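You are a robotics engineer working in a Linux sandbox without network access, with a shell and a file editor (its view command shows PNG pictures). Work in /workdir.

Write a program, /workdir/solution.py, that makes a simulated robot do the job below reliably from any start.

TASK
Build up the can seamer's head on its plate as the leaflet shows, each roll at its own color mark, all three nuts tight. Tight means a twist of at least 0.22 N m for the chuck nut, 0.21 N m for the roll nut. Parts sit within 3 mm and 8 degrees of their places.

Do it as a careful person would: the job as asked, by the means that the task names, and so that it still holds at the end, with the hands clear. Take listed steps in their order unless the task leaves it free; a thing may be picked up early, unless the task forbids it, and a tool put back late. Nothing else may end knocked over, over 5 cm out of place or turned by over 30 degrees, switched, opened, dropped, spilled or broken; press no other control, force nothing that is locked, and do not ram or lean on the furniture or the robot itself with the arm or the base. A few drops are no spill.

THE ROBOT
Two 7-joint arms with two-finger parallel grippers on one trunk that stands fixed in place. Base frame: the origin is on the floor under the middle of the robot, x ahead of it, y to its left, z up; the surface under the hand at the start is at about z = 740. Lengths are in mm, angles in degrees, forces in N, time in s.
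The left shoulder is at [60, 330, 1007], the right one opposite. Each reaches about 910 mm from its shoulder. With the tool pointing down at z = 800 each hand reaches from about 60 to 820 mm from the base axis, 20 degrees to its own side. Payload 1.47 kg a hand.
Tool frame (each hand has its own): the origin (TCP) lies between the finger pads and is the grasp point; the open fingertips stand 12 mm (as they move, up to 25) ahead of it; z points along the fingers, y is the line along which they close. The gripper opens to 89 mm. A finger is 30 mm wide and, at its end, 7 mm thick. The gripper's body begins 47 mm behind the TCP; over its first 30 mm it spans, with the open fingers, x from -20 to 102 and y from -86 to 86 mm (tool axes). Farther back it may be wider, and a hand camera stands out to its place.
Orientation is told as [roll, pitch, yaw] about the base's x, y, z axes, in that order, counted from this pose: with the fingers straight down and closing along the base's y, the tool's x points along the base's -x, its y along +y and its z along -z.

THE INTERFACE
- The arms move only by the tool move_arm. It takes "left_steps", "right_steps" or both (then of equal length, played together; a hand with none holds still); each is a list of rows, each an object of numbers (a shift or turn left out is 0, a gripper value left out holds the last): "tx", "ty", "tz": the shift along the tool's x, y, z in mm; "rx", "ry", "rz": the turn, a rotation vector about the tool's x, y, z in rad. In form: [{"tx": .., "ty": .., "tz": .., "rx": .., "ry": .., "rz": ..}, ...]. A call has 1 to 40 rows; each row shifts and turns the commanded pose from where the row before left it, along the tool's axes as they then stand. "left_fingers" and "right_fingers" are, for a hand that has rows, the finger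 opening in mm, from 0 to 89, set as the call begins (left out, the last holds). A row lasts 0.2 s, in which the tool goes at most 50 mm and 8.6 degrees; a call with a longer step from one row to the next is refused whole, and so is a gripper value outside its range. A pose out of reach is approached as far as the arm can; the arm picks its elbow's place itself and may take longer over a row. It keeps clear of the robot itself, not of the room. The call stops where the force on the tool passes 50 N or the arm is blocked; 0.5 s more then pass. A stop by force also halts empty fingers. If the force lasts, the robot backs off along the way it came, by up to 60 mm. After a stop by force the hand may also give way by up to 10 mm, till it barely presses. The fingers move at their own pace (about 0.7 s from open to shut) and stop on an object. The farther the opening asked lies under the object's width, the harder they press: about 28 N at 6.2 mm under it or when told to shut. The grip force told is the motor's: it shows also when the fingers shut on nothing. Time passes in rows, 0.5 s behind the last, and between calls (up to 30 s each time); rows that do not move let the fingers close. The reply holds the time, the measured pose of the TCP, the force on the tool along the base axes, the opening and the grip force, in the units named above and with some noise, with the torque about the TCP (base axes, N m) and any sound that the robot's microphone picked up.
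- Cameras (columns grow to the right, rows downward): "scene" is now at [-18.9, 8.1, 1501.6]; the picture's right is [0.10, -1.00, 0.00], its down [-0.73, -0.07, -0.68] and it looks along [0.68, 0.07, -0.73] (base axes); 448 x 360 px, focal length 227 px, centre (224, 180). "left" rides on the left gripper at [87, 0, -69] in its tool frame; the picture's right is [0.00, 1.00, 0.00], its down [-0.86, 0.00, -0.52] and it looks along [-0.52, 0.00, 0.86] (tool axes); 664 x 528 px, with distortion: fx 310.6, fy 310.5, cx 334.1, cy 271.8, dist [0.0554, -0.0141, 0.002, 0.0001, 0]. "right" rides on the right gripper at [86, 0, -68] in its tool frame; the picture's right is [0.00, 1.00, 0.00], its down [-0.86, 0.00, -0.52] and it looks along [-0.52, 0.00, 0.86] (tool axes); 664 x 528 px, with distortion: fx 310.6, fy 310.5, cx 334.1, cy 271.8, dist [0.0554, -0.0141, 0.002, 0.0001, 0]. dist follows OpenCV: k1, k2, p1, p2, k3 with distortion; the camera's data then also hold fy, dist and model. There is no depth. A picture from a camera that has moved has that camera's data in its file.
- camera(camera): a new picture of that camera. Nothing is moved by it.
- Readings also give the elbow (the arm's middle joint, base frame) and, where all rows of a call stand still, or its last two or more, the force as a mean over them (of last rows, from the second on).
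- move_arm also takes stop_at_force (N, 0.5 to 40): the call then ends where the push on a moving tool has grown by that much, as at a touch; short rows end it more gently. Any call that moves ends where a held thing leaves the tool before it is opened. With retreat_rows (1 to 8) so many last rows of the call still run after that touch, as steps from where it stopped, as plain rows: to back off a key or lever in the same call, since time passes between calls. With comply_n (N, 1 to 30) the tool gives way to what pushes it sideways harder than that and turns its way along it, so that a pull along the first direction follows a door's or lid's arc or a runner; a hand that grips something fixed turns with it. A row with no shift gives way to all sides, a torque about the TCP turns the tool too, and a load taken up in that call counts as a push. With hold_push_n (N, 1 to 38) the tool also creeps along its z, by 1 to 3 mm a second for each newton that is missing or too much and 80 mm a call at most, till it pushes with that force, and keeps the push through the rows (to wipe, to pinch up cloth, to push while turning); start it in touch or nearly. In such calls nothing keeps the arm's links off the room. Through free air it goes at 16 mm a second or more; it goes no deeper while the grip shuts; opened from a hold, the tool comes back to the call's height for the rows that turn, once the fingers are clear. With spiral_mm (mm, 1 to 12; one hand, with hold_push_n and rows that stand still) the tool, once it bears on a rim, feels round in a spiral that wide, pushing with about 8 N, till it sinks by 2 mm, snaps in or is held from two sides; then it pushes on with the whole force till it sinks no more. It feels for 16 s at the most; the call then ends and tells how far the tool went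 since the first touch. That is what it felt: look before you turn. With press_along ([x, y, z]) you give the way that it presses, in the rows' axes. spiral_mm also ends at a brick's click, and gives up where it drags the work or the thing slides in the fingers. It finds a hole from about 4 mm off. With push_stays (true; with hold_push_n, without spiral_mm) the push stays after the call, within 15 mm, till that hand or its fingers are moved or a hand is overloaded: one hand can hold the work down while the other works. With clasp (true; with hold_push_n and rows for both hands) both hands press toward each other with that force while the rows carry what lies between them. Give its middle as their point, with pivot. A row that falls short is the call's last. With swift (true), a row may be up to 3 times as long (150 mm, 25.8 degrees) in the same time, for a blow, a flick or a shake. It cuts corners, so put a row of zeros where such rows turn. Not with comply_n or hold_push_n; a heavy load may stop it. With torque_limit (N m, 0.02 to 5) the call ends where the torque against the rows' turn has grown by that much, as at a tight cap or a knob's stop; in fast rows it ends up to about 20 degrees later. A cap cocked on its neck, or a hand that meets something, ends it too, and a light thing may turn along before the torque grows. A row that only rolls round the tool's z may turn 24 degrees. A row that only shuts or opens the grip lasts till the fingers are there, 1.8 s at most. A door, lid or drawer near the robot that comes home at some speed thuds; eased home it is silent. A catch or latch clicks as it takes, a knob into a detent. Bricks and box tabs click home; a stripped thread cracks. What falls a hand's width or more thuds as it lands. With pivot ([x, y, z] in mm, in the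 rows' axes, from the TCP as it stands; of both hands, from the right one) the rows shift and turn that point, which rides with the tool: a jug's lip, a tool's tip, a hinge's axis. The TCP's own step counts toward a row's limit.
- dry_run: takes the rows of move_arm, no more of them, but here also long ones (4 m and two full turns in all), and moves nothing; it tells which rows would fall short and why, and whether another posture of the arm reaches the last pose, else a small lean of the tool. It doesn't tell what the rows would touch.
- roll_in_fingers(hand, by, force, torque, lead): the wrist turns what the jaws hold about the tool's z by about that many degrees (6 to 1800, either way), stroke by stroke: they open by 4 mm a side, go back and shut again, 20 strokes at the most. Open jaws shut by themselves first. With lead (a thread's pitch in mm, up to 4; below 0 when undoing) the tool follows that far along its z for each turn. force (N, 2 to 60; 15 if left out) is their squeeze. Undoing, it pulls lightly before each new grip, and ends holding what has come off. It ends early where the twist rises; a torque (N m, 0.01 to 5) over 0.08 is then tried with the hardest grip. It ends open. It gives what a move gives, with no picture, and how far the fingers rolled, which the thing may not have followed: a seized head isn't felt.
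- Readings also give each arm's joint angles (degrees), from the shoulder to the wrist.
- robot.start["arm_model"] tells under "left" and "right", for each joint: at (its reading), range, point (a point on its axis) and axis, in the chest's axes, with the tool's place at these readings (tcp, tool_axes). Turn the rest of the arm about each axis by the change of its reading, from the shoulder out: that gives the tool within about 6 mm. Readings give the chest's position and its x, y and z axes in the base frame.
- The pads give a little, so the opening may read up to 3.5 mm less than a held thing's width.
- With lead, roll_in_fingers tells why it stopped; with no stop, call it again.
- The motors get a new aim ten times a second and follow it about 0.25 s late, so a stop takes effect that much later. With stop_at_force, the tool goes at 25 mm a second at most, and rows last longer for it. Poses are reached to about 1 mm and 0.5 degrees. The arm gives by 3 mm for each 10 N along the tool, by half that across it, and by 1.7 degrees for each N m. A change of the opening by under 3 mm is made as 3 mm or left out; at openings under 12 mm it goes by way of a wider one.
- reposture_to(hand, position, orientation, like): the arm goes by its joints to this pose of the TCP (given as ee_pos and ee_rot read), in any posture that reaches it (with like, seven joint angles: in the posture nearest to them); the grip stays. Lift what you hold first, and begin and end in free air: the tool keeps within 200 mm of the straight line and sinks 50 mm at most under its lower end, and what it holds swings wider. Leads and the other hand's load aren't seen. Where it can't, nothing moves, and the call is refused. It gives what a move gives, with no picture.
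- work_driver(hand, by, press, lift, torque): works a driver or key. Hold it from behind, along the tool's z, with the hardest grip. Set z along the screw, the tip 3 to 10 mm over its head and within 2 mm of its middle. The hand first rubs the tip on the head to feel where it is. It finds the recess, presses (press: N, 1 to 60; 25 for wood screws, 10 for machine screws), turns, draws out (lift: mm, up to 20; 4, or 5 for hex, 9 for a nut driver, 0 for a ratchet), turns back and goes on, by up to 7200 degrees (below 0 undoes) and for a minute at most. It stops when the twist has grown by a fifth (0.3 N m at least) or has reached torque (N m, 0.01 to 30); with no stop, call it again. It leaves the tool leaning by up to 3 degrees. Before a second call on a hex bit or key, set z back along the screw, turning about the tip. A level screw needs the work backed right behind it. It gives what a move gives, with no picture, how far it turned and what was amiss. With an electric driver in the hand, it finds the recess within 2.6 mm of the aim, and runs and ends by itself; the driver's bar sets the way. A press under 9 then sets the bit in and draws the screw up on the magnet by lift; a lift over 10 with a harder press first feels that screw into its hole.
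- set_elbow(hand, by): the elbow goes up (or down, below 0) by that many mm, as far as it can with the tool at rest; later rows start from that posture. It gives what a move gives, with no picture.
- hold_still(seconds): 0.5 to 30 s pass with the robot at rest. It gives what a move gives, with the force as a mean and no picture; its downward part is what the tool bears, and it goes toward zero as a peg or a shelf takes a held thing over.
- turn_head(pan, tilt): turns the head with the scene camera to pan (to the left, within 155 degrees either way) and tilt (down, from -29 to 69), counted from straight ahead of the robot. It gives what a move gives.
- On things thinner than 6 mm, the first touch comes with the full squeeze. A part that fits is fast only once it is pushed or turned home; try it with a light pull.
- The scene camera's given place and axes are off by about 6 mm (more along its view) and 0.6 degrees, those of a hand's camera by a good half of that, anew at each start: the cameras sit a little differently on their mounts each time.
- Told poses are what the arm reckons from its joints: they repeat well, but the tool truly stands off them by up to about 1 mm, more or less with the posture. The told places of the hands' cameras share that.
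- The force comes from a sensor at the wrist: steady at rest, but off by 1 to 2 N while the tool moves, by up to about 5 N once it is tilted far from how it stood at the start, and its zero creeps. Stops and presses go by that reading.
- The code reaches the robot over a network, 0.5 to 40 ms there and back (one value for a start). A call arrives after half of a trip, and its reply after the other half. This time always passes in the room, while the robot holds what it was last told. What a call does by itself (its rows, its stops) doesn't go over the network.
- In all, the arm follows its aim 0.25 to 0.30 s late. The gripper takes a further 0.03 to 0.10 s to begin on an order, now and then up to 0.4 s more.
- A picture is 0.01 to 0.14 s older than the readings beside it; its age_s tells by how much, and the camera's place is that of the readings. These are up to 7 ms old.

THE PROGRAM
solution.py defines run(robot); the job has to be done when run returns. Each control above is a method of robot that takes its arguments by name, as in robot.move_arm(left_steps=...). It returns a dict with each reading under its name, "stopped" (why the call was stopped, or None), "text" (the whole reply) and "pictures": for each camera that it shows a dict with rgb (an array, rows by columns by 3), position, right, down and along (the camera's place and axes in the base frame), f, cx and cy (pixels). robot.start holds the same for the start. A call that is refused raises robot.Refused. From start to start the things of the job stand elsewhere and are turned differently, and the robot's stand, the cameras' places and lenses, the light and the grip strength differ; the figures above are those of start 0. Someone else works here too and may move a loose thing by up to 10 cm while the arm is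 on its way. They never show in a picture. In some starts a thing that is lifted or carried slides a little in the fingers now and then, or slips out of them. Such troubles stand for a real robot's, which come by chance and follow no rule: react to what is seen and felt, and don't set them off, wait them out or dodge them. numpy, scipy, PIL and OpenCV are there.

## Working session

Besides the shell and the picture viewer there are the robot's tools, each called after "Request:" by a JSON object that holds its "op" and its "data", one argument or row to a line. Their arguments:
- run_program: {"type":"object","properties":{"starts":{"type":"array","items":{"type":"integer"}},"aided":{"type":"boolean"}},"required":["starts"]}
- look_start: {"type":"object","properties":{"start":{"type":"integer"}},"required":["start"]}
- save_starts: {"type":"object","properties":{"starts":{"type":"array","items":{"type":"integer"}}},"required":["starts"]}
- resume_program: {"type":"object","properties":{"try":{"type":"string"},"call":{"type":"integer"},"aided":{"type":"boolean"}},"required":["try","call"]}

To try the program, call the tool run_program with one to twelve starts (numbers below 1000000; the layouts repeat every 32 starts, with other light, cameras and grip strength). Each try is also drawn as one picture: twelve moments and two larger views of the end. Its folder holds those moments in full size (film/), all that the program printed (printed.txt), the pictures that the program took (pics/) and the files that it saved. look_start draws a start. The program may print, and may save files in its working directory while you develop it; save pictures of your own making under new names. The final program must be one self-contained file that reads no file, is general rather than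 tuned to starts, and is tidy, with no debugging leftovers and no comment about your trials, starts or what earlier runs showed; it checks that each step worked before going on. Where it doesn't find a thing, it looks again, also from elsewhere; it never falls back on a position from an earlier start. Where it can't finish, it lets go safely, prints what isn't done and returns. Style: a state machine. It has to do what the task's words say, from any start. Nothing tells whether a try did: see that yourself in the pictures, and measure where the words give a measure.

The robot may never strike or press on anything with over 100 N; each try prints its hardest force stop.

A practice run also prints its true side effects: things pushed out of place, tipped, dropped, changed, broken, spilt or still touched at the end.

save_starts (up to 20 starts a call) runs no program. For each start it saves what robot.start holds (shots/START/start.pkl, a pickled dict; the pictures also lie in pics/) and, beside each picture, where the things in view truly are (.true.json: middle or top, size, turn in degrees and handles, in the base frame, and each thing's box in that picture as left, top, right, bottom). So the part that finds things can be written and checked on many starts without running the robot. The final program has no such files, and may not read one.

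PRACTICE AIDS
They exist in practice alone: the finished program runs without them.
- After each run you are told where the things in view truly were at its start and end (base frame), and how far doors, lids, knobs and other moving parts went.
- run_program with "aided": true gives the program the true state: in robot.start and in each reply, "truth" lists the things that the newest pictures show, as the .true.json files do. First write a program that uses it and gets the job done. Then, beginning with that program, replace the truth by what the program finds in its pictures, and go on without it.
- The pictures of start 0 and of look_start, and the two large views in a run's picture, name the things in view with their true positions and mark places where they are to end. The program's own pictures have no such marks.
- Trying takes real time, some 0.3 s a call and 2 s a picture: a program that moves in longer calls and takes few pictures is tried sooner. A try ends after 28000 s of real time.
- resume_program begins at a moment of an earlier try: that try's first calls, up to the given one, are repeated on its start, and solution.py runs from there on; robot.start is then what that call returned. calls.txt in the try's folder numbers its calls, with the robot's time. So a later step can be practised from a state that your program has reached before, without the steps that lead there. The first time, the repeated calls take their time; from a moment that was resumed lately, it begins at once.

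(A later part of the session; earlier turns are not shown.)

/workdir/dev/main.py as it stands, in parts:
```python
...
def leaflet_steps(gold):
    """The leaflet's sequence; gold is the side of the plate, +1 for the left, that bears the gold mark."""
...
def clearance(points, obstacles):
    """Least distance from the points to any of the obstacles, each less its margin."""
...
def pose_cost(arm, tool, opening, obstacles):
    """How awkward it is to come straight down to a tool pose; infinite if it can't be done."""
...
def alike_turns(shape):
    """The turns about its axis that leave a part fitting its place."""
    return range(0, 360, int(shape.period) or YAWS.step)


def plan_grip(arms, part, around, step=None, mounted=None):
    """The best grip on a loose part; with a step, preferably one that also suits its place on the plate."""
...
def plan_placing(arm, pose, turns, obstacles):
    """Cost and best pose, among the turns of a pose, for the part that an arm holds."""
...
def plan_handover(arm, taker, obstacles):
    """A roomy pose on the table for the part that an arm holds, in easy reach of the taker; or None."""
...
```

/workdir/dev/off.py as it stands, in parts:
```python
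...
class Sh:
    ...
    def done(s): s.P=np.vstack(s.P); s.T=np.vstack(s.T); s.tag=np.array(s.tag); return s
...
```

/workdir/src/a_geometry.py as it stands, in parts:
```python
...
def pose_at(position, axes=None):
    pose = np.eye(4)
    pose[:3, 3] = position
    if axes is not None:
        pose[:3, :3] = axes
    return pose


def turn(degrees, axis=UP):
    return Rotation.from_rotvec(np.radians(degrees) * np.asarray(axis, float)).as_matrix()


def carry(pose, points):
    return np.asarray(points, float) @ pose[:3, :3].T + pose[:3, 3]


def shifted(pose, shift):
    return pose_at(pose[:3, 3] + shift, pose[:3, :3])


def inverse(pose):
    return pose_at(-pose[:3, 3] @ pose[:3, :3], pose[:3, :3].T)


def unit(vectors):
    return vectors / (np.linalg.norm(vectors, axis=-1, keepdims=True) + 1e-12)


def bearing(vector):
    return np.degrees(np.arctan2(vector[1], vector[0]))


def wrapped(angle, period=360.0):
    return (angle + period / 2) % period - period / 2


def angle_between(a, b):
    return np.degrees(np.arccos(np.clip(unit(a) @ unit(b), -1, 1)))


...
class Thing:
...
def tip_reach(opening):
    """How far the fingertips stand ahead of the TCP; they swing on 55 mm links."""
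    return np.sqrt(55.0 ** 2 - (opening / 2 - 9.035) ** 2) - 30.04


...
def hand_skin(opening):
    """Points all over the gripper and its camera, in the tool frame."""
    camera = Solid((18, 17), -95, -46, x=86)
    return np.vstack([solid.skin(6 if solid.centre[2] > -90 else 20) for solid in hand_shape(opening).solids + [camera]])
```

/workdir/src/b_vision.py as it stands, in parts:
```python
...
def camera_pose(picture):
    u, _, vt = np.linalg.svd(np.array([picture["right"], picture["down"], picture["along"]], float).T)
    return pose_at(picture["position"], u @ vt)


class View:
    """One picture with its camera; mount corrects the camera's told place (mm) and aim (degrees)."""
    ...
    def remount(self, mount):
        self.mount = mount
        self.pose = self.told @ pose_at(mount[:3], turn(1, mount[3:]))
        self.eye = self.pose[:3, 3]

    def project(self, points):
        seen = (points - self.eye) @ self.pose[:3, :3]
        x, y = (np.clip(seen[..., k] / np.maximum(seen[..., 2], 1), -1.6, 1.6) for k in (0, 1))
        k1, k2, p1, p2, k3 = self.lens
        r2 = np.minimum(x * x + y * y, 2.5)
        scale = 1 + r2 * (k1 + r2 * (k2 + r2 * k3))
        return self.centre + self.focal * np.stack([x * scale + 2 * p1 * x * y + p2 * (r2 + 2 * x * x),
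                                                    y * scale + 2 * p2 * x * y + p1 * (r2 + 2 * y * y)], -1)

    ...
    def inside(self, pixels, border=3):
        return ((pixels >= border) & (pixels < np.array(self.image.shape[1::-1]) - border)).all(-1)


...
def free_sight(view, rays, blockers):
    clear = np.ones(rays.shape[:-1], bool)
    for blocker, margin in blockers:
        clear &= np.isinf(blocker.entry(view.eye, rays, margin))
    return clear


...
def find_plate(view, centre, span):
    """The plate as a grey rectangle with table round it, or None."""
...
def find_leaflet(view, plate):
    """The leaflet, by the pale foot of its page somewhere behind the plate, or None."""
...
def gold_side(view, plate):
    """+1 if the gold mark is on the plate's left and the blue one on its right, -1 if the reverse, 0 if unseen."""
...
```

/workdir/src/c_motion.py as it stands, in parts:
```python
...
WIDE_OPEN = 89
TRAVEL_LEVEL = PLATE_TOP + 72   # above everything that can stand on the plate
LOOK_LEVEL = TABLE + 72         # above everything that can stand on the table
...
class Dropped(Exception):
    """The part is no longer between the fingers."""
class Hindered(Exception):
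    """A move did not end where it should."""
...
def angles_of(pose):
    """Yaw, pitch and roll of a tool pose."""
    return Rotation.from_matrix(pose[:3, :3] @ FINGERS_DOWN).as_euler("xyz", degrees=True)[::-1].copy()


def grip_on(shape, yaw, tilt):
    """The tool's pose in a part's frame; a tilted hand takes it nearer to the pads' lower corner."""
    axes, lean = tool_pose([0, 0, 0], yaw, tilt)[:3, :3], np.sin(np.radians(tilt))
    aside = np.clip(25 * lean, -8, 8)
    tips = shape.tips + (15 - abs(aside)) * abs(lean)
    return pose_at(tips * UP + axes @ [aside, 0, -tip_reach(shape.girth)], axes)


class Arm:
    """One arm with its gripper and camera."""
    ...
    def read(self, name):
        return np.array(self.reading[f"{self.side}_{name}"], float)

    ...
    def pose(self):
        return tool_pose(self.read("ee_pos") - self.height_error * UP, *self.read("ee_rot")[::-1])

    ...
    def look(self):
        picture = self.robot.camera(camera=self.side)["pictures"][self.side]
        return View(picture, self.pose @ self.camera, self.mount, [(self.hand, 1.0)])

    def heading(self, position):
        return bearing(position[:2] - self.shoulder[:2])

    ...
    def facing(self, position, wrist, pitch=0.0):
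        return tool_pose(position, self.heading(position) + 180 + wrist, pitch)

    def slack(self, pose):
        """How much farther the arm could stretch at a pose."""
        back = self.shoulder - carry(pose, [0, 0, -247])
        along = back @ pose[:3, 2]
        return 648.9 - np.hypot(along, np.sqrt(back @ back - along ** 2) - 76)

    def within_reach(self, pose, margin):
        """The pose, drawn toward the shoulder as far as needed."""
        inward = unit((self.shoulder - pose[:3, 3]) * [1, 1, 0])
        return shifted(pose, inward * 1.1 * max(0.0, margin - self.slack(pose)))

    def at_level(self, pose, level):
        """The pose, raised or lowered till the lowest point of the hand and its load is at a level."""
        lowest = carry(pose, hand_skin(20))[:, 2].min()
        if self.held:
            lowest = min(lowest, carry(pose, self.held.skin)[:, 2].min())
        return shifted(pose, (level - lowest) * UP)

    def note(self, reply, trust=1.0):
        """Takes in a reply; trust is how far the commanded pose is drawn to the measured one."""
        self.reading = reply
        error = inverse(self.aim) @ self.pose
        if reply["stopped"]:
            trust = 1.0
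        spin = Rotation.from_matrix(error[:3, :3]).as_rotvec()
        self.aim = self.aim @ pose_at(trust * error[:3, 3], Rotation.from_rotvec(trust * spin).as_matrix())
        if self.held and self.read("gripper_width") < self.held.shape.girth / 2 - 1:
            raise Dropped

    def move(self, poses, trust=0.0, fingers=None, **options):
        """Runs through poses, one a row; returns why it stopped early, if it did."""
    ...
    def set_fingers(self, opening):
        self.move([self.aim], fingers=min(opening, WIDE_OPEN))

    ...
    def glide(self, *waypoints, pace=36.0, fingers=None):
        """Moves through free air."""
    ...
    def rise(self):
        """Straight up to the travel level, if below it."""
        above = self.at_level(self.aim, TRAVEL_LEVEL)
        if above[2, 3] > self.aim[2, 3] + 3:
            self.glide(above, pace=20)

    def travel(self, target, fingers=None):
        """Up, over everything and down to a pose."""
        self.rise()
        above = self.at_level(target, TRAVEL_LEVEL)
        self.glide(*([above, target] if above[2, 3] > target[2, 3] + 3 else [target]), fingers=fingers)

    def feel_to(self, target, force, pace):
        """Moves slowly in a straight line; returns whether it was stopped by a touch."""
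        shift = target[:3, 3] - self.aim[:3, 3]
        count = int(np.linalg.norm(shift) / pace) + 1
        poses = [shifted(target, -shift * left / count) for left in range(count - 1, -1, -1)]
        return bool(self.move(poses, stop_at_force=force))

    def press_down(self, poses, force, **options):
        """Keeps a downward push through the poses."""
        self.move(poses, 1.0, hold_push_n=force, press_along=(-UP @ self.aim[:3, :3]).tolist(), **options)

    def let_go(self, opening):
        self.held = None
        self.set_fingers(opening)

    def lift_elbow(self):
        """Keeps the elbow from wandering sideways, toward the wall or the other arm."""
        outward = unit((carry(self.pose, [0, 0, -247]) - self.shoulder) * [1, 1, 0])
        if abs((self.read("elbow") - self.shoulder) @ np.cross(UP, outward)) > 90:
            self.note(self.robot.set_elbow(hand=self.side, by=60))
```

```bash
cd /workdir/src; cat > e_job.py <<'E'


# ------------------------------------------------------------- state machine

TIGHTEN_TO = 0.30      # N m
TIGHT_ENOUGH = 0.24    # N m, a little over what both kinds of nut need
SEATED = 1.8           # how far above its seat a part may seem to be
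PATIENCE = 45          # states that one step may pass through


class State(Enum):
    SURVEY = auto()
    CHOOSE = auto()
    SEARCH = auto()
    APPROACH = auto()
    PICK = auto()
    SET_DOWN = auto()
    FIT = auto()
    CHECK = auto()
    TIGHTEN = auto()
    RECOVER = auto()
    FINISH = auto()
    END = auto()


class Job:
    """Each state is the method of that name; it does its work, checks it and returns the next state."""

    def __init__(self, robot):
        self.robot = robot
        self.arms = [Arm(robot, "left"), Arm(robot, "right")]
        self.arm = None            # the one at work; the other is parked
        self.leaflet = None
        self.todo, self.done = leaflet_steps(1), []
        self.loose = []            # parts believed to lie about
        self.grip = None
        self.on_post = None        # the present step's part, once it has been let go there
        self.last_place = None     # where the part that is wanted was last known to be
        self.effort = 0

    def run(self):
        state = State.SURVEY
        while state is not State.END:
            self.effort += 1
            if self.effort > PATIENCE:
                state = State.FINISH
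            try:
                state = getattr(self, state.name.lower())()
            except (Dropped, Hindered, self.robot.Refused) as trouble:
                print(f"{state.name}: {trouble}")
                state = State.END if state is State.FINISH else State.RECOVER
        for step in self.todo:
            print(f"Not done: the {step.shape.name}" + (", screwed on tight" if step.pitch else ""))
        if not self.todo:
            print("The head is built up and its three nuts are tight.")

    # -- what is known of the table

    def fixtures(self, plate=None):
        plate = self.arm.plate if plate is None else plate
        things = [Thing(PLATE, plate), Thing(PEDESTAL, plate), self.leaflet]
        return things + [Thing(step.shape, step.pose(plate)) for step in self.done]

    def obstacles(self, but=None):
        return ([(thing, 6.0 if thing is self.leaflet else 0.0) for thing in self.fixtures()]
                + [(part, 2.5) for part in self.loose if part is not but])

    def take_in(self, view):
        """Brings the list of loose parts up to date with a picture; returns the parts in it."""
        wanted = list(dict.fromkeys(step.shape for step in self.todo))
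        fixtures = self.fixtures() + [other.hand for other in self.arms if other is not self.arm]
        fixtures += [self.arm.load] if self.arm.held else []
        seen = find_parts(view, wanted, fixtures)

        def outdated(part):
            if part.shape not in wanted or any(gap(part.pose, other.pose) < 20 for other in seen):
                return True
            points = part.skin
            in_sight = view.inside(view.project(points), 12) & (np.linalg.norm(points - view.eye, axis=1) < 400)
            blockers = view.blockers + [(thing, 4.0) for thing in fixtures + seen]
            return (in_sight & free_sight(view, points - view.eye, blockers)).all()

        self.loose = seen + [part for part in self.loose if not outdated(part)]
        return seen

    def use(self, arm):
        if self.arm not in (None, arm):
            self.park(self.arm)
        self.arm = arm

    def park(self, arm):
        y = arm.shoulder[1] if arm.plate is None else arm.plate[1, 3] + 420 * arm.sign
        arm.travel(arm.facing(np.array([570, y, 1000]), np.clip(arm.wrist(arm.aim), -130, 130)), WIDE_OPEN)
        arm.lift_elbow()

    def look_from(self, x, y, z, wrist, pitch=0.0):
        arm = self.arm
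        arm.travel(arm.within_reach(arm.facing(np.array([x, y, z]), wrist, pitch), 25), WIDE_OPEN)
        return arm.look()

    # -- survey

    def survey(self):
        """Finds the plate, its marks, the leaflet and the parts, and sets both hand cameras true."""
        self.arm = None
        for arm in self.arms:
            self.park(arm)
        picture = self.robot.camera(camera="scene")["pictures"]["scene"]
        plate = find_plate(View(picture, camera_pose(picture)), (620, 0), 330)
        votes, sights = 0, []
        for arm in self.arms:
            self.use(arm)
            plate, views = self.face_plate(plate)
            if plate is None:
                return State.FINISH
            self.calibrate(plate, views)
            votes += sum(gold_side(view, plate) for view in views)
            leaflet = find_leaflet(views[0], plate)
            if leaflet and (self.leaflet is None or leaflet.score > self.leaflet.score):
                self.leaflet = leaflet
            sights += views
        if not votes or self.leaflet is None:
            self.effort += PATIENCE // 3
            return State.SURVEY
        self.todo = leaflet_steps(np.sign(votes))
        for view in sights:
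            self.take_in(view)
        return State.CHOOSE

    def face_plate(self, guess):
        """Looks at the plate's front; without a guess, or if that is wrong, along the whole table."""
        spots = [guess.pose[:2, 3]] if guess else []
        for x, y in spots + [(640, 0), (640, 200 * self.arm.sign), (500, 0)]:
            view = self.look_from(x - 125, y + 30 * self.arm.sign, 1010, -145 * self.arm.sign, -20)
            plate = find_plate(view, (x, y), 220)
            if plate and fit_edges([view], plate, [10, 10, 0, 0, 0, 3], (10, 6, 4, 3, 2)) > 0.15:
                return plate, [view]
        return None, []

    def calibrate(self, plate, views):
        """Sees the plate from all round to fix its pose and the camera's mount, and feels its height."""
        arm, mount_slack = self.arm, [6, 6, 6, 0.6, 0.6, 0.6]
        x, y = plate.pose[:2, 3] - 30 * unit(plate.pose[:2, 3] - arm.shoulder[:2])
        for wrist, pitch in ((-140, -6), (-55, 0), (35, 6), (125, 0)):
            views.append(self.look_from(x, y, 945, wrist * arm.sign, pitch))
            fit_edges(views, plate, [6, 6, 0, 0, 0, 1], (14, 10, 6, 4), mount_slack=mount_slack)
        spot = carry(plate.pose, [0, STUD_Y * arm.sign, 15 + tip_reach(0)])
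        arm.travel(arm.facing(spot, 100 * arm.sign), 0)
        if not arm.feel_to(shifted(arm.aim, -23 * UP), 4, 0.8):
            raise Hindered("the plate is not where it seemed")
        error = carry(arm.pose, [0, 0, tip_reach(0)])[2] - PLATE_TOP
        if abs(error) > 8:
            raise Hindered("something is in the way on the plate")
        arm.height_error += error
        arm.aim = shifted(arm.aim, -error * UP)
        for view in views:
            view.lower(error)
        for x, aside, pitch in ((630, 300, -10), (490, 260, 0)):
            views.append(self.look_from(x, plate.pose[1, 3] + aside * arm.sign, 1000, 130 * arm.sign, pitch))
        if fit_edges(views, plate, [3, 3, 0, 0, 0, 1], (8, 6, 4, 3, 2, 2, 1.5), mount_slack=mount_slack) < 0.4:
            raise Hindered("the plate's pictures don't agree")
        arm.mount, arm.plate = views[0].mount, plate.pose

    # -- fetching a part

    def choose(self):
        """Picks the part and the grip for the next step."""
        if not self.todo:
            return State.FINISH
        step = self.todo[0]
        parts = [part for part in self.loose if part.shape is step.shape]
        if not parts:
            return State.SEARCH
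        fixed = self.obstacles()[:len(self.fixtures())]
        grips = [plan_grip(self.arms, part, self.obstacles(part), step, fixed) for part in parts]
        self.grip = min(grips, key=lambda grip: grip.cost)
        if self.grip.arm is None:
            # It is hemmed in: make room by moving its nearest neighbour.
            others = [part for part in self.loose if part not in parts and gap(part.pose, parts[0].pose) < 130]
            for part in sorted(others, key=lambda part: gap(part.pose, parts[0].pose)):
                self.grip = plan_grip(self.arms, part, self.obstacles(part))
                if self.grip.arm:
                    return State.APPROACH
            self.last_place = parts[0].pose[:3, 3]
            self.loose = [part for part in self.loose if part not in parts]
            return State.SEARCH
        return State.APPROACH

    def search(self):
        """Looks over the table from many places, beginning where the part was last known to be."""
        middle = self.arm.plate[:3, 3]
        start = middle if self.last_place is None else self.last_place
        spots = [start] + sorted((middle + [x, y, 0] for x in (-190, 30) for y in (-340, -120, 120, 340)),
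                                 key=lambda spot: np.linalg.norm(spot - start))
        self.effort += 5
        for x, y, _ in spots:
            self.use(self.arms[0] if y > middle[1] / 2 else self.arms[1])
            y = np.clip(y, middle[1] - 380, middle[1] + 380)
            for wrist in sorted((-120, 0, 120), key=lambda wrist: abs(wrist - self.arm.wrist(self.arm.aim))):
                seen = self.take_in(self.look_from(np.clip(x, 440, 760), y, 960, wrist))
                if any(part.shape is self.todo[0].shape for part in seen):
                    return State.CHOOSE
        return State.SEARCH

    def approach(self):
        """Goes over the part and makes sure that it, and the room round it, are still there."""
        grip = self.grip
        self.use(grip.arm)
        arm, tool = self.arm, grip.part.pose @ grip.tool
        above = arm.at_level(tool, LOOK_LEVEL)
        if clearance(carry(above, hand_skin(WIDE_OPEN)), self.obstacles(grip.part)) < 10:
            above = arm.within_reach(arm.at_level(tool, TRAVEL_LEVEL), 2)
        arm.travel(above, WIDE_OPEN)
        self.last_place = grip.part.pose[:3, 3]
        seen = [part for part in self.take_in(arm.look())
                if part.shape is grip.part.shape and gap(part.pose, grip.part.pose) < 8]
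        if not seen:
            self.loose = [part for part in self.loose if part is not grip.part]
            return State.CHOOSE
        grip.part, tool = seen[0], shifted(tool, seen[0].pose[:3, 3] - grip.part.pose[:3, 3])
        turned = wrapped(bearing(seen[0].pose[:, 0]) - bearing((tool @ inverse(grip.tool))[:, 0]), seen[0].shape.period or 1)
        grip.tool = inverse(grip.part.pose) @ tool
        blocked = np.isinf(pose_cost(arm, tool, grip.part.shape.girth + grip.play, self.obstacles(grip.part)))
        return State.CHOOSE if blocked or abs(turned) > 15 else State.PICK

    def pick(self):
        """Comes down round the part, shuts the fingers, checks the width and lifts."""
        arm, part = self.arm, self.grip.part
        tool, opening = part.pose @ self.grip.tool, part.shape.girth + self.grip.play
        arm.glide(shifted(tool, (arm.aim[2, 3] - tool[2, 3]) * UP), fingers=opening)
        if arm.feel_to(tool, 8, 4):
            if arm.pose[2, 3] > tool[2, 3] + 2.5:
                raise Hindered("the fingers met something on the way down")
            arm.move([shifted(arm.aim, 2 * UP)])
        arm.set_fingers(0)
        if not -4 < arm.read("gripper_width") - part.shape.girth < 2.5:
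            arm.set_fingers(opening)
            raise Hindered(f"the fingers missed the {part.shape.name}")
        self.loose = [other for other in self.loose if other is not part]
        arm.held = Thing(part.shape, inverse(arm.pose) @ part.pose)
        arm.held.pose[1, 3] = 0
        arm.rise()
        return State.FIT if self.grip.direct else State.SET_DOWN

    def look_at_load(self):
        """Measures how the part sits in the fingers; returns the picture, or None if that can't be told."""
        arm = self.arm
        view, load = arm.look(), arm.load
        if fit_held(view, load, arm.pose[:3, :3], self.fixtures()) < 0.35:
            return None
        arm.held = Thing(load.shape, inverse(arm.pose) @ load.pose)
        return view

    def set_down(self):
        """Stands the part on a free spot, from where it can be taken afresh."""
        arm = self.arm
        place = self.todo[0].pose(arm.plate)[:3, 3]
        taker = max(self.arms, key=lambda other: other.slack(other.facing(place, 0)))
        for _ in range(4):
            spot = plan_handover(arm, taker, self.obstacles())
            if spot is None:
                break
            arm.travel(arm.at_level(spot @ inverse(arm.held.pose), TRAVEL_LEVEL))
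            view = self.look_at_load()
            if view:
                self.take_in(view)
            cost, _ = plan_placing(arm, spot, [0], self.obstacles())
            if np.isfinite(cost) and clearance(Thing(arm.held.shape, spot).skin, self.obstacles()) > 8:
                break
        shape = arm.held.shape
        tool = arm.at_level(arm.aim, TABLE) if spot is None else spot @ inverse(arm.held.pose)
        arm.glide(shifted(tool, 60 * UP), pace=15)
        arm.feel_to(shifted(tool, 6 * UP), 6, 4) or arm.feel_to(shifted(tool, -6 * UP), 4, 1.2)
        self.loose.insert(0, Thing(shape, pose_at([*arm.load.pose[:2, 3], TABLE], turn(bearing(arm.load.pose[:, 0])))))
        arm.let_go(shape.girth + APPROACH_PLAY[0])
        arm.rise()
        return State.CHOOSE

    # -- mounting it

    def fit(self):
        """Lines the part up over its post by eye, then lowers it by feel."""
        arm, step = self.arm, self.todo[0]
        plate = Thing(PLATE, arm.plate)
        turns, seat = alike_turns(step.shape), step.pose(arm.plate)
        for _ in range(4):
            cost, seat = plan_placing(arm, seat, turns, self.obstacles())
            if np.isinf(cost):
                return State.SET_DOWN
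            above = arm.at_level(seat @ inverse(arm.held.pose), TRAVEL_LEVEL)
            arm.travel(above)
            view = self.look_at_load()
            if view is None:
                return State.SET_DOWN
            before = plate.pose
            fit_edges([view], plate, [1, 1, 0, 0, 0, 0.2], (4, 3, 2, 2), others=self.fixtures()[2:] + [arm.load])
            seat = plate.pose @ inverse(before) @ seat
            tool = seat @ inverse(arm.held.pose)
            if (gap(tool, above) < 3 and angle_between(tool[:3, 2], above[:3, 2]) < 3
                    and np.isfinite(plan_placing(arm, seat, [0], self.obstacles())[0])):
                break
        else:
            return State.SET_DOWN
        rim = step.post - step.seat
        arm.glide(shifted(tool, (arm.aim[2, 3] - tool[2, 3]) * UP), shifted(tool, (rim + 5) * UP), pace=10)
        if not self.lower(tool, rim - 4 if step.pitch else SEATED):
            arm.rise()
            self.effort += 2
            return State.FIT if self.effort % 3 else State.SET_DOWN
        self.on_post = arm.load
        arm.let_go(step.shape.girth + RELEASE_PLAY)
        return State.CHECK

    def lower(self, tool, near_enough):
        """Lowers the held part toward a tool pose, feeling round where it catches; returns whether it got there."""
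        arm = self.arm

        def descend():
            arm.feel_to(shifted(arm.aim, (tool[2, 3] - 1.5 - arm.aim[2, 3]) * UP), 8, 2)
            return arm.pose[2, 3] - tool[2, 3] < near_enough

        for _ in range(3):
            if descend():
                return True
            arm.press_down([arm.aim] * 3, 12, spiral_mm=3)
            if arm.held.shape.period and arm.pose[2, 3] - tool[2, 3] > near_enough:
                twists = [pose_at([0, 0, 0], turn(angle)) for angle in (2, 4, 6, 4, 2, 0, -2, -4, -6, -4, -2, 0)]
                arm.press_down([arm.load.pose @ twist @ inverse(arm.held.pose) for twist in twists], 10, comply_n=3)
        return descend()

    def see_post(self):
        """The present step's part as it sits on its post, or None."""
        arm, step = self.arm, self.todo[0]
        arm.rise()
        arm.set_fingers(WIDE_OPEN)
        for attempt in range(3):
            if attempt:
                wrist = arm.wrist(arm.aim)
                view = self.look_from(*step.pose(arm.plate)[:2, 3], 900, wrist + (100 if wrist < 40 else -190))
            else:
                view = arm.look()
            part = fit_on_post(view, step.shape, step.pose(arm.plate), step.post - step.seat, self.fixtures())
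            if part.score > 0.45:
                return part
        return None

    def check(self):
        """Sees whether the part that was let go is on its seat, or for a nut on its thread."""
        step, part = self.todo[0], self.see_post()
        if part is None:
            self.last_place, self.on_post = step.pose(self.arm.plate)[:3, 3], None
            return State.SEARCH
        self.on_post = part
        height = part.pose[2, 3] - PLATE_TOP
        if step.pitch and height < step.post - 2:
            return State.TIGHTEN
        if height < step.seat + SEATED:
            return self.step_done()
        fixed = self.obstacles()
        self.grip, self.on_post = plan_grip([self.arm], part, fixed, step, fixed), None
        if self.grip.arm is None:
            return State.FINISH
        self.arm.travel(self.arm.at_level(part.pose @ self.grip.tool, TRAVEL_LEVEL))
        return State.PICK

    def step_done(self):
        self.done.append(self.todo.pop(0))
        self.on_post, self.last_place, self.effort = None, None, 0
        return State.CHOOSE

    def tighten(self):
        """Runs the nut down its thread; it is done once it is on its seat and holds against the twist."""
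        step, nut = self.todo[0], self.on_post
        self.use(max(self.arms, key=lambda arm: min(40, arm.slack(arm.facing(nut.pose[:3, 3], 0))) + (arm is self.arm)))
        arm = self.arm
        place = pose_at([*step.pose(arm.plate)[:2, 3], nut.pose[2, 3]])
        grips = [place @ grip_on(step.shape, arm.heading(place[:3, 3]) + 180, lean) for lean in range(5)]
        tool = next((grip for grip in grips if arm.slack(grip) > 5), grips[-1])
        arm.travel(arm.within_reach(arm.at_level(tool, TRAVEL_LEVEL), 2), step.shape.girth + 12)
        if arm.feel_to(tool, 8, 3):
            raise Hindered("the fingers met something on the way to the nut")
        arm.note(self.robot.roll_in_fingers(hand=arm.side, by=1800, force=15, torque=TIGHTEN_TO, lead=step.pitch))
        twist = self.try_twist(step.shape) if arm.reading["stopped"] else 0.0
        part = self.see_post()
        if part and twist > TIGHT_ENOUGH and part.pose[2, 3] - PLATE_TOP < step.seat + SEATED:
            return self.step_done()
        return State.CHECK

    def try_twist(self, shape):
        """Turns the nut slowly in the hardest grip and returns the twist that it bears, in N m."""
        arm = self.arm
        arm.move([arm.aim] * 3)
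        idle = arm.read("wrist_torque") @ arm.pose[:3, 2]
        arm.set_fingers(0)
        arm.move([arm.aim @ pose_at([0, 0, 0], turn(angle)) for angle in np.arange(1, 21)], 1.0, torque_limit=TIGHTEN_TO)
        twist = idle - arm.read("wrist_torque") @ arm.pose[:3, 2]
        arm.set_fingers(shape.girth + 12)
        return twist

    # -- after trouble, and the end

    def recover(self):
        """Gets clear after a drop or a stopped move and takes the work up again."""
        arm = self.arm
        if arm is None or self.leaflet is None or any(other.plate is None for other in self.arms):
            self.effort += PATIENCE // 4
            return State.SURVEY
        if arm.held and arm.is_empty():
            self.last_place, arm.held = arm.pose[:3, 3], None
        arm.rise()
        if arm.held:
            return State.SET_DOWN
        arm.set_fingers(WIDE_OPEN)
        if self.on_post:
            return State.CHECK
        self.take_in(arm.look())
        return State.CHOOSE

    def finish(self):
        """Puts down what is still held and takes the hands clear."""
        if self.arm and self.arm.held:
            self.set_down()
        if self.arm:
            self.park(self.arm)
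        return State.END


def run(robot):
    Job(robot).run()
E
python - <<'E'
s=open('/workdir/src/b_vision.py').read()
s=s.replace('''    def project(self, points):''','''    def lower(self, height):
        """Corrects a picture that was taken lower than it was told."""
        self.told = shifted(self.told, -height * UP)
        self.blockers = [(Thing(thing.shape, shifted(thing.pose, -height * UP)), margin) for thing, margin in self.blockers]
        self.remount(self.mount)

    def project(self, points):''')
open('/workdir/src/b_vision.py','w').write(s)
s=open('/workdir/src/c_motion.py').read()
s=s.replace('''        if self.held and self.read("gripper_width") < self.held.shape.girth / 2 - 1:
            raise Dropped
''','''        if self.held and self.is_empty():
            raise Dropped(f"the {self.held.shape.name} slipped out")

    def is_empty(self):
        return self.read("gripper_width") < self.held.shape.girth / 2 - 1
''')
open('/workdir/src/c_motion.py','w').write(s)
E
cat > z_debug.py <<'E'


# ---- practice only
import pickle as _pk, time as _tm, traceback as _tb, sys as _sys
_L=open('debug.txt','w'); _T={'truth':None,'clock':0,'n':0,'job':None,'pic':0}; _REC=[]
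np.set_printoptions(precision=2,suppress=True,linewidth=250)
def _log(*a): print(*a,file=_L,flush=True)
class _Spy:
    def __init__(s,r): s.r=r; s.start=r.start; s.Refused=r.Refused
    def __getattr__(s,name):
        def call(**k):
            out=getattr(s.r,name)(**k); _T['n']+=1; _T['clock']=out.get('clock',_T['clock'])
            if out.get('truth'): _T['truth']=out['truth']
            _REC.append((name,k,{a:b for a,b in out.items() if a!='pictures'}))
            if name=='camera': _T['pic']=_T['n']; return out
            h=k.get('hand') or ('left' if 'left_steps' in k else 'right'); fr=_sys._getframe(1); who=[]
            while fr and len(who)<3: who.append(fr.f_code.co_name); fr=fr.f_back
            _log('    #%d t%.0f'%(_T['n'],_T['clock']),'<'.join(w for w in who if w not in('move','w')),h[0],{a:(len(b) if 'steps' in a else b) for a,b in k.items() if a not in('hand','press_along')},out[h+'_ee_pos'],out[h+'_ee_rot'],'w',out[h+'_gripper_width'],'F',out[h+'_wrist_force'],'T',out[h+'_wrist_torque'],'J',np.round(out[h+'_joint angles']).astype(int).tolist(),out['stopped'] or '',{a:b for a,b in out.items() if not a.startswith(('left_','right_','chest','head')) and a not in('text','pictures','stopped','clock','truth')} or '')
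            return out
        return call
def _wrap(name):
    f=getattr(Job,name)
    def w(self):
        _log('%s %s #%d t%.0f'%(name.upper(),self.todo[0].shape.name if self.todo else '',_T['n'],_T['clock']))
        try: return f(self)
        except Exception as e: _log('  !!',type(e).__name__,e); raise
        finally:
            if name=='choose' and self.grip and self.grip.arm and self.todo: g=self.grip; _log('  grip',g.arm.side,g.part.shape.name,g.part.pose[:3,3],'cost %.0f'%g.cost,angles_of(g.part.pose@g.tool),g.direct)
            if name=='survey': [_log('  cal',a.side,'herr %.2f'%a.height_error,a.mount,a.plate is not None and (a.plate[:2,3],round(bearing(a.plate[:,0]),2))) for a in self.arms]; _log('  loose',len(self.loose),[(p.shape.name,p.pose[:2,3].round().tolist()) for p in self.loose])
    setattr(Job,name,w)
for _s in State:
    if _s is not State.END: _wrap(_s.name.lower())
_FITS=[]
def _keep(kind,view,things,others): _FITS.append((kind,_T['pic'],view.told,view.mount,[(b.shape.name,b.pose,m,2*abs(b.shape.solids[3].centre[1])-7) for b,m in view.blockers],[(t.shape.name,t.pose) for t in things],[(t.shape.name,t.pose) for t in others]))
_fh=fit_held
def fit_held(view,part,axes,others):
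    p0=part.pose; s=_fh(view,part,axes,others); d=(part.pose[:3,3]-p0[:3,3])@axes; r=np.degrees(Rotation.from_matrix(part.pose[:3,:3]@p0[:3,:3].T).as_rotvec())@axes
    _log('  held #%d sup %.2f'%(_T['pic'],s),d,r); _keep('held',view,[part,Thing(part.shape,p0)],others); return s
_fp=fit_on_post
def fit_on_post(view,shape,seat,travel,others):
    p=_fp(view,shape,seat,travel,others); _log('  post #%d sup %.2f'%(_T['pic'],p.score),p.pose[:3,3]-seat[:3,3]); _keep('post',view,[p,Thing(shape,seat)],others); return p
_fe=fit_edges
def fit_edges(views,thing,*a,**k):
    p0=thing.pose; s=_fe(views,thing,*a,**k)
    if thing.shape is PLATE and 'others' in k: _log('  plate sup %.2f'%s,(thing.pose-p0)[:2,3]); _keep('plate',views[0],[thing],k['others'])
    return s
_fd=find_parts
def find_parts(view,shapes,fixtures):
    ps=_fd(view,shapes,fixtures); _log('  seen #%d'%_T['pic'],[(p.shape.name,*p.pose[:3,3].round().astype(int).tolist(),round(float(p.score),2)) for p in ps]); _keep('parts',view,ps,fixtures); return ps
_tt=Job.try_twist
def _tw(self,shape): t=_tt(self,shape); _log('  twist %.3f'%t); return t
Job.try_twist=_tw
def run(robot):
    j=Job(_Spy(robot))
    try: j.run()
    except Exception: _log(_tb.format_exc()); print(_tb.format_exc()[-700:])
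    _pk.dump((_REC,_FITS),open('rec.pkl','wb')); print('calls',_T['n'],'t',_T['clock'])
E
cat > ../dev/build.sh <<'E'
#!/bin/sh
cd /workdir
if [ "$1" = final ]; then cat src/[a-y]_*.py > solution.py; else cat src/[a-z]_*.py > solution.py; fi
python -c "import ast;ast.parse(open('/workdir/solution.py').read())" && wc -l solution.py
E
chmod +x ../dev/build.sh; ../dev/build.sh; python -m pyflakes ../solution.py 2>/dev/null | head
```

```text
1374 solution.py
```

Request:
{"op": "run_program", "data": {
  "starts": [0]
}}

```text
start 0: the program ran to its end; ended at 291 s after 118 calls; force stops 0; side effects: none; picture: runs/008_start0/film.png
truly, at the start (base frame, mm): chuck spacer middle [524.0, -104.0, 749.0], turned 45.0 degrees; seaming chuck middle [564.0, -362.0, 748.0], turned 4.0 degrees; roll arm middle [429.0, 36.0, 770.0], turned -98.0 degrees; bronze bushing middle [636.0, 250.0, 751.0], turned -24.0 degrees; gold seaming roll middle [630.0, -192.0, 748.0], turned -147.0 degrees; thrust collar middle [441.0, 159.0, 744.0], turned 124.0 degrees; roll arm middle [750.0, -83.0, 770.0], turned -55.0 degrees; bronze bushing middle [545.0, -272.0, 751.0], turned -47.0 degrees; blue seaming roll middle [721.0, 134.0, 748.0], turned 19.0 degrees; thrust collar middle [675.0, -362.0, 744.0], turned -97.0 degrees; chuck nut middle [459.0, -159.0, 748.0], turned -26.0 degrees; roll nut middle [639.0, 373.0, 747.0], turned -62.0 degrees; roll nut middle [699.0, -190.0, 747.0], turned -44.0 degrees
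truly, at the end (base frame, mm): chuck spacer middle [524.0, -99.0, 758.0], turned -40.0 degrees; seaming chuck middle [564.0, -362.0, 748.0], turned 4.0 degrees; roll arm middle [429.0, 36.0, 770.0], turned -98.0 degrees; bronze bushing middle [636.0, 250.0, 751.0], turned -24.0 degrees; gold seaming roll middle [630.0, -192.0, 748.0], turned -147.0 degrees; thrust collar middle [441.0, 159.0, 744.0], turned 124.0 degrees; roll arm middle [750.0, -83.0, 770.0], turned -55.0 degrees; bronze bushing middle [545.0, -272.0, 751.0], turned -47.0 degrees; blue seaming roll middle [721.0, 134.0, 748.0], turned 19.0 degrees; thrust collar middle [675.0, -362.0, 744.0], turned -97.0 degrees; chuck nut middle [459.0, -159.0, 748.0], turned -26.0 degrees; roll nut middle [639.0, 373.0, 747.0], turned -62.0 degrees; roll nut middle [699.0, -190.0, 747.0], turned -44.0 degrees
PICK: the chuck spacer slipped out
Not done: the chuck spacer
Not done: the seaming chuck
Not done: the chuck nut, screwed on tight
Not done: the roll arm
Not done: the roll arm
Not done: the bushing
Not done: the bushing
Not done: the gold roll
Not done: the blue roll
Not done: the thrust collar
Not done: the thrust collar
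Not done: the roll nut, screwed on tight
Not done: the roll nut, screwed on tight
calls 118 t 290.5
```

```bash
cd /workdir; ls; ls runs/008_start0 runs/008_start0/pics | head -80; cat runs/008_start0/printed.txt; wc src/*
```

```text
dev
montage.py
pics
runs
shots
solution.py
src
start0
runs/008_start0:
calls.txt
debug.txt
film
film.png
pics
printed.txt
rec.pkl
solution.py

runs/008_start0/pics:
000_left.json
000_left.png
000_right.json
000_right.png
000_scene.json
000_scene.png
004_scene.json
004_scene.png
006_left.json
006_left.png
009_left.json
009_left.png
011_left.json
011_left.png
014_left.json
014_left.png
016_left.json
016_left.png
024_left.json
024_left.png
026_left.json
026_left.png
031_right.json
031_right.png
034_right.json
034_right.png
036_right.json
036_right.png
039_right.json
039_right.png
041_right.json
041_right.png
049_right.json
049_right.png
051_right.json
051_right.png
057_left.json
057_left.png
066_left.json
066_left.png
070_right.json
070_right.png
072_right.json
072_right.png
075_right.json
075_right.png
077_right.json
077_right.png
080_right.json
080_right.png
082_right.json
082_right.png
087_left.json
087_left.png
092_right.json
092_right.png
095_right.json
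095_right.png
097_right.json
097_right.png
099_right.json
099_right.png
102_right.json
102_right.png
104_right.json
104_right.png
108_left.json
108_left.png
113_right.json
PICK: the chuck spacer slipped out
Not done: the chuck spacer
Not done: the seaming chuck
Not done: the chuck nut, screwed on tight
Not done: the roll arm
Not done: the roll arm
Not done: the bushing
Not done: the bushing
Not done: the gold roll
Not done: the blue roll
Not done: the thrust collar
Not done: the thrust collar
Not done: the roll nut, screwed on tight
Not done: the roll nut, screwed on tight
calls 118 t 290.5
  255  1376 10964 src/a_geometry.py
  318  2205 16723 src/b_vision.py
  189   960  8523 src/c_motion.py
  126   775  5810 src/d_plan.py
  429  2264 20021 src/e_job.py
   57   280  4006 src/z_debug.py
 1374  7860 66047 total
```

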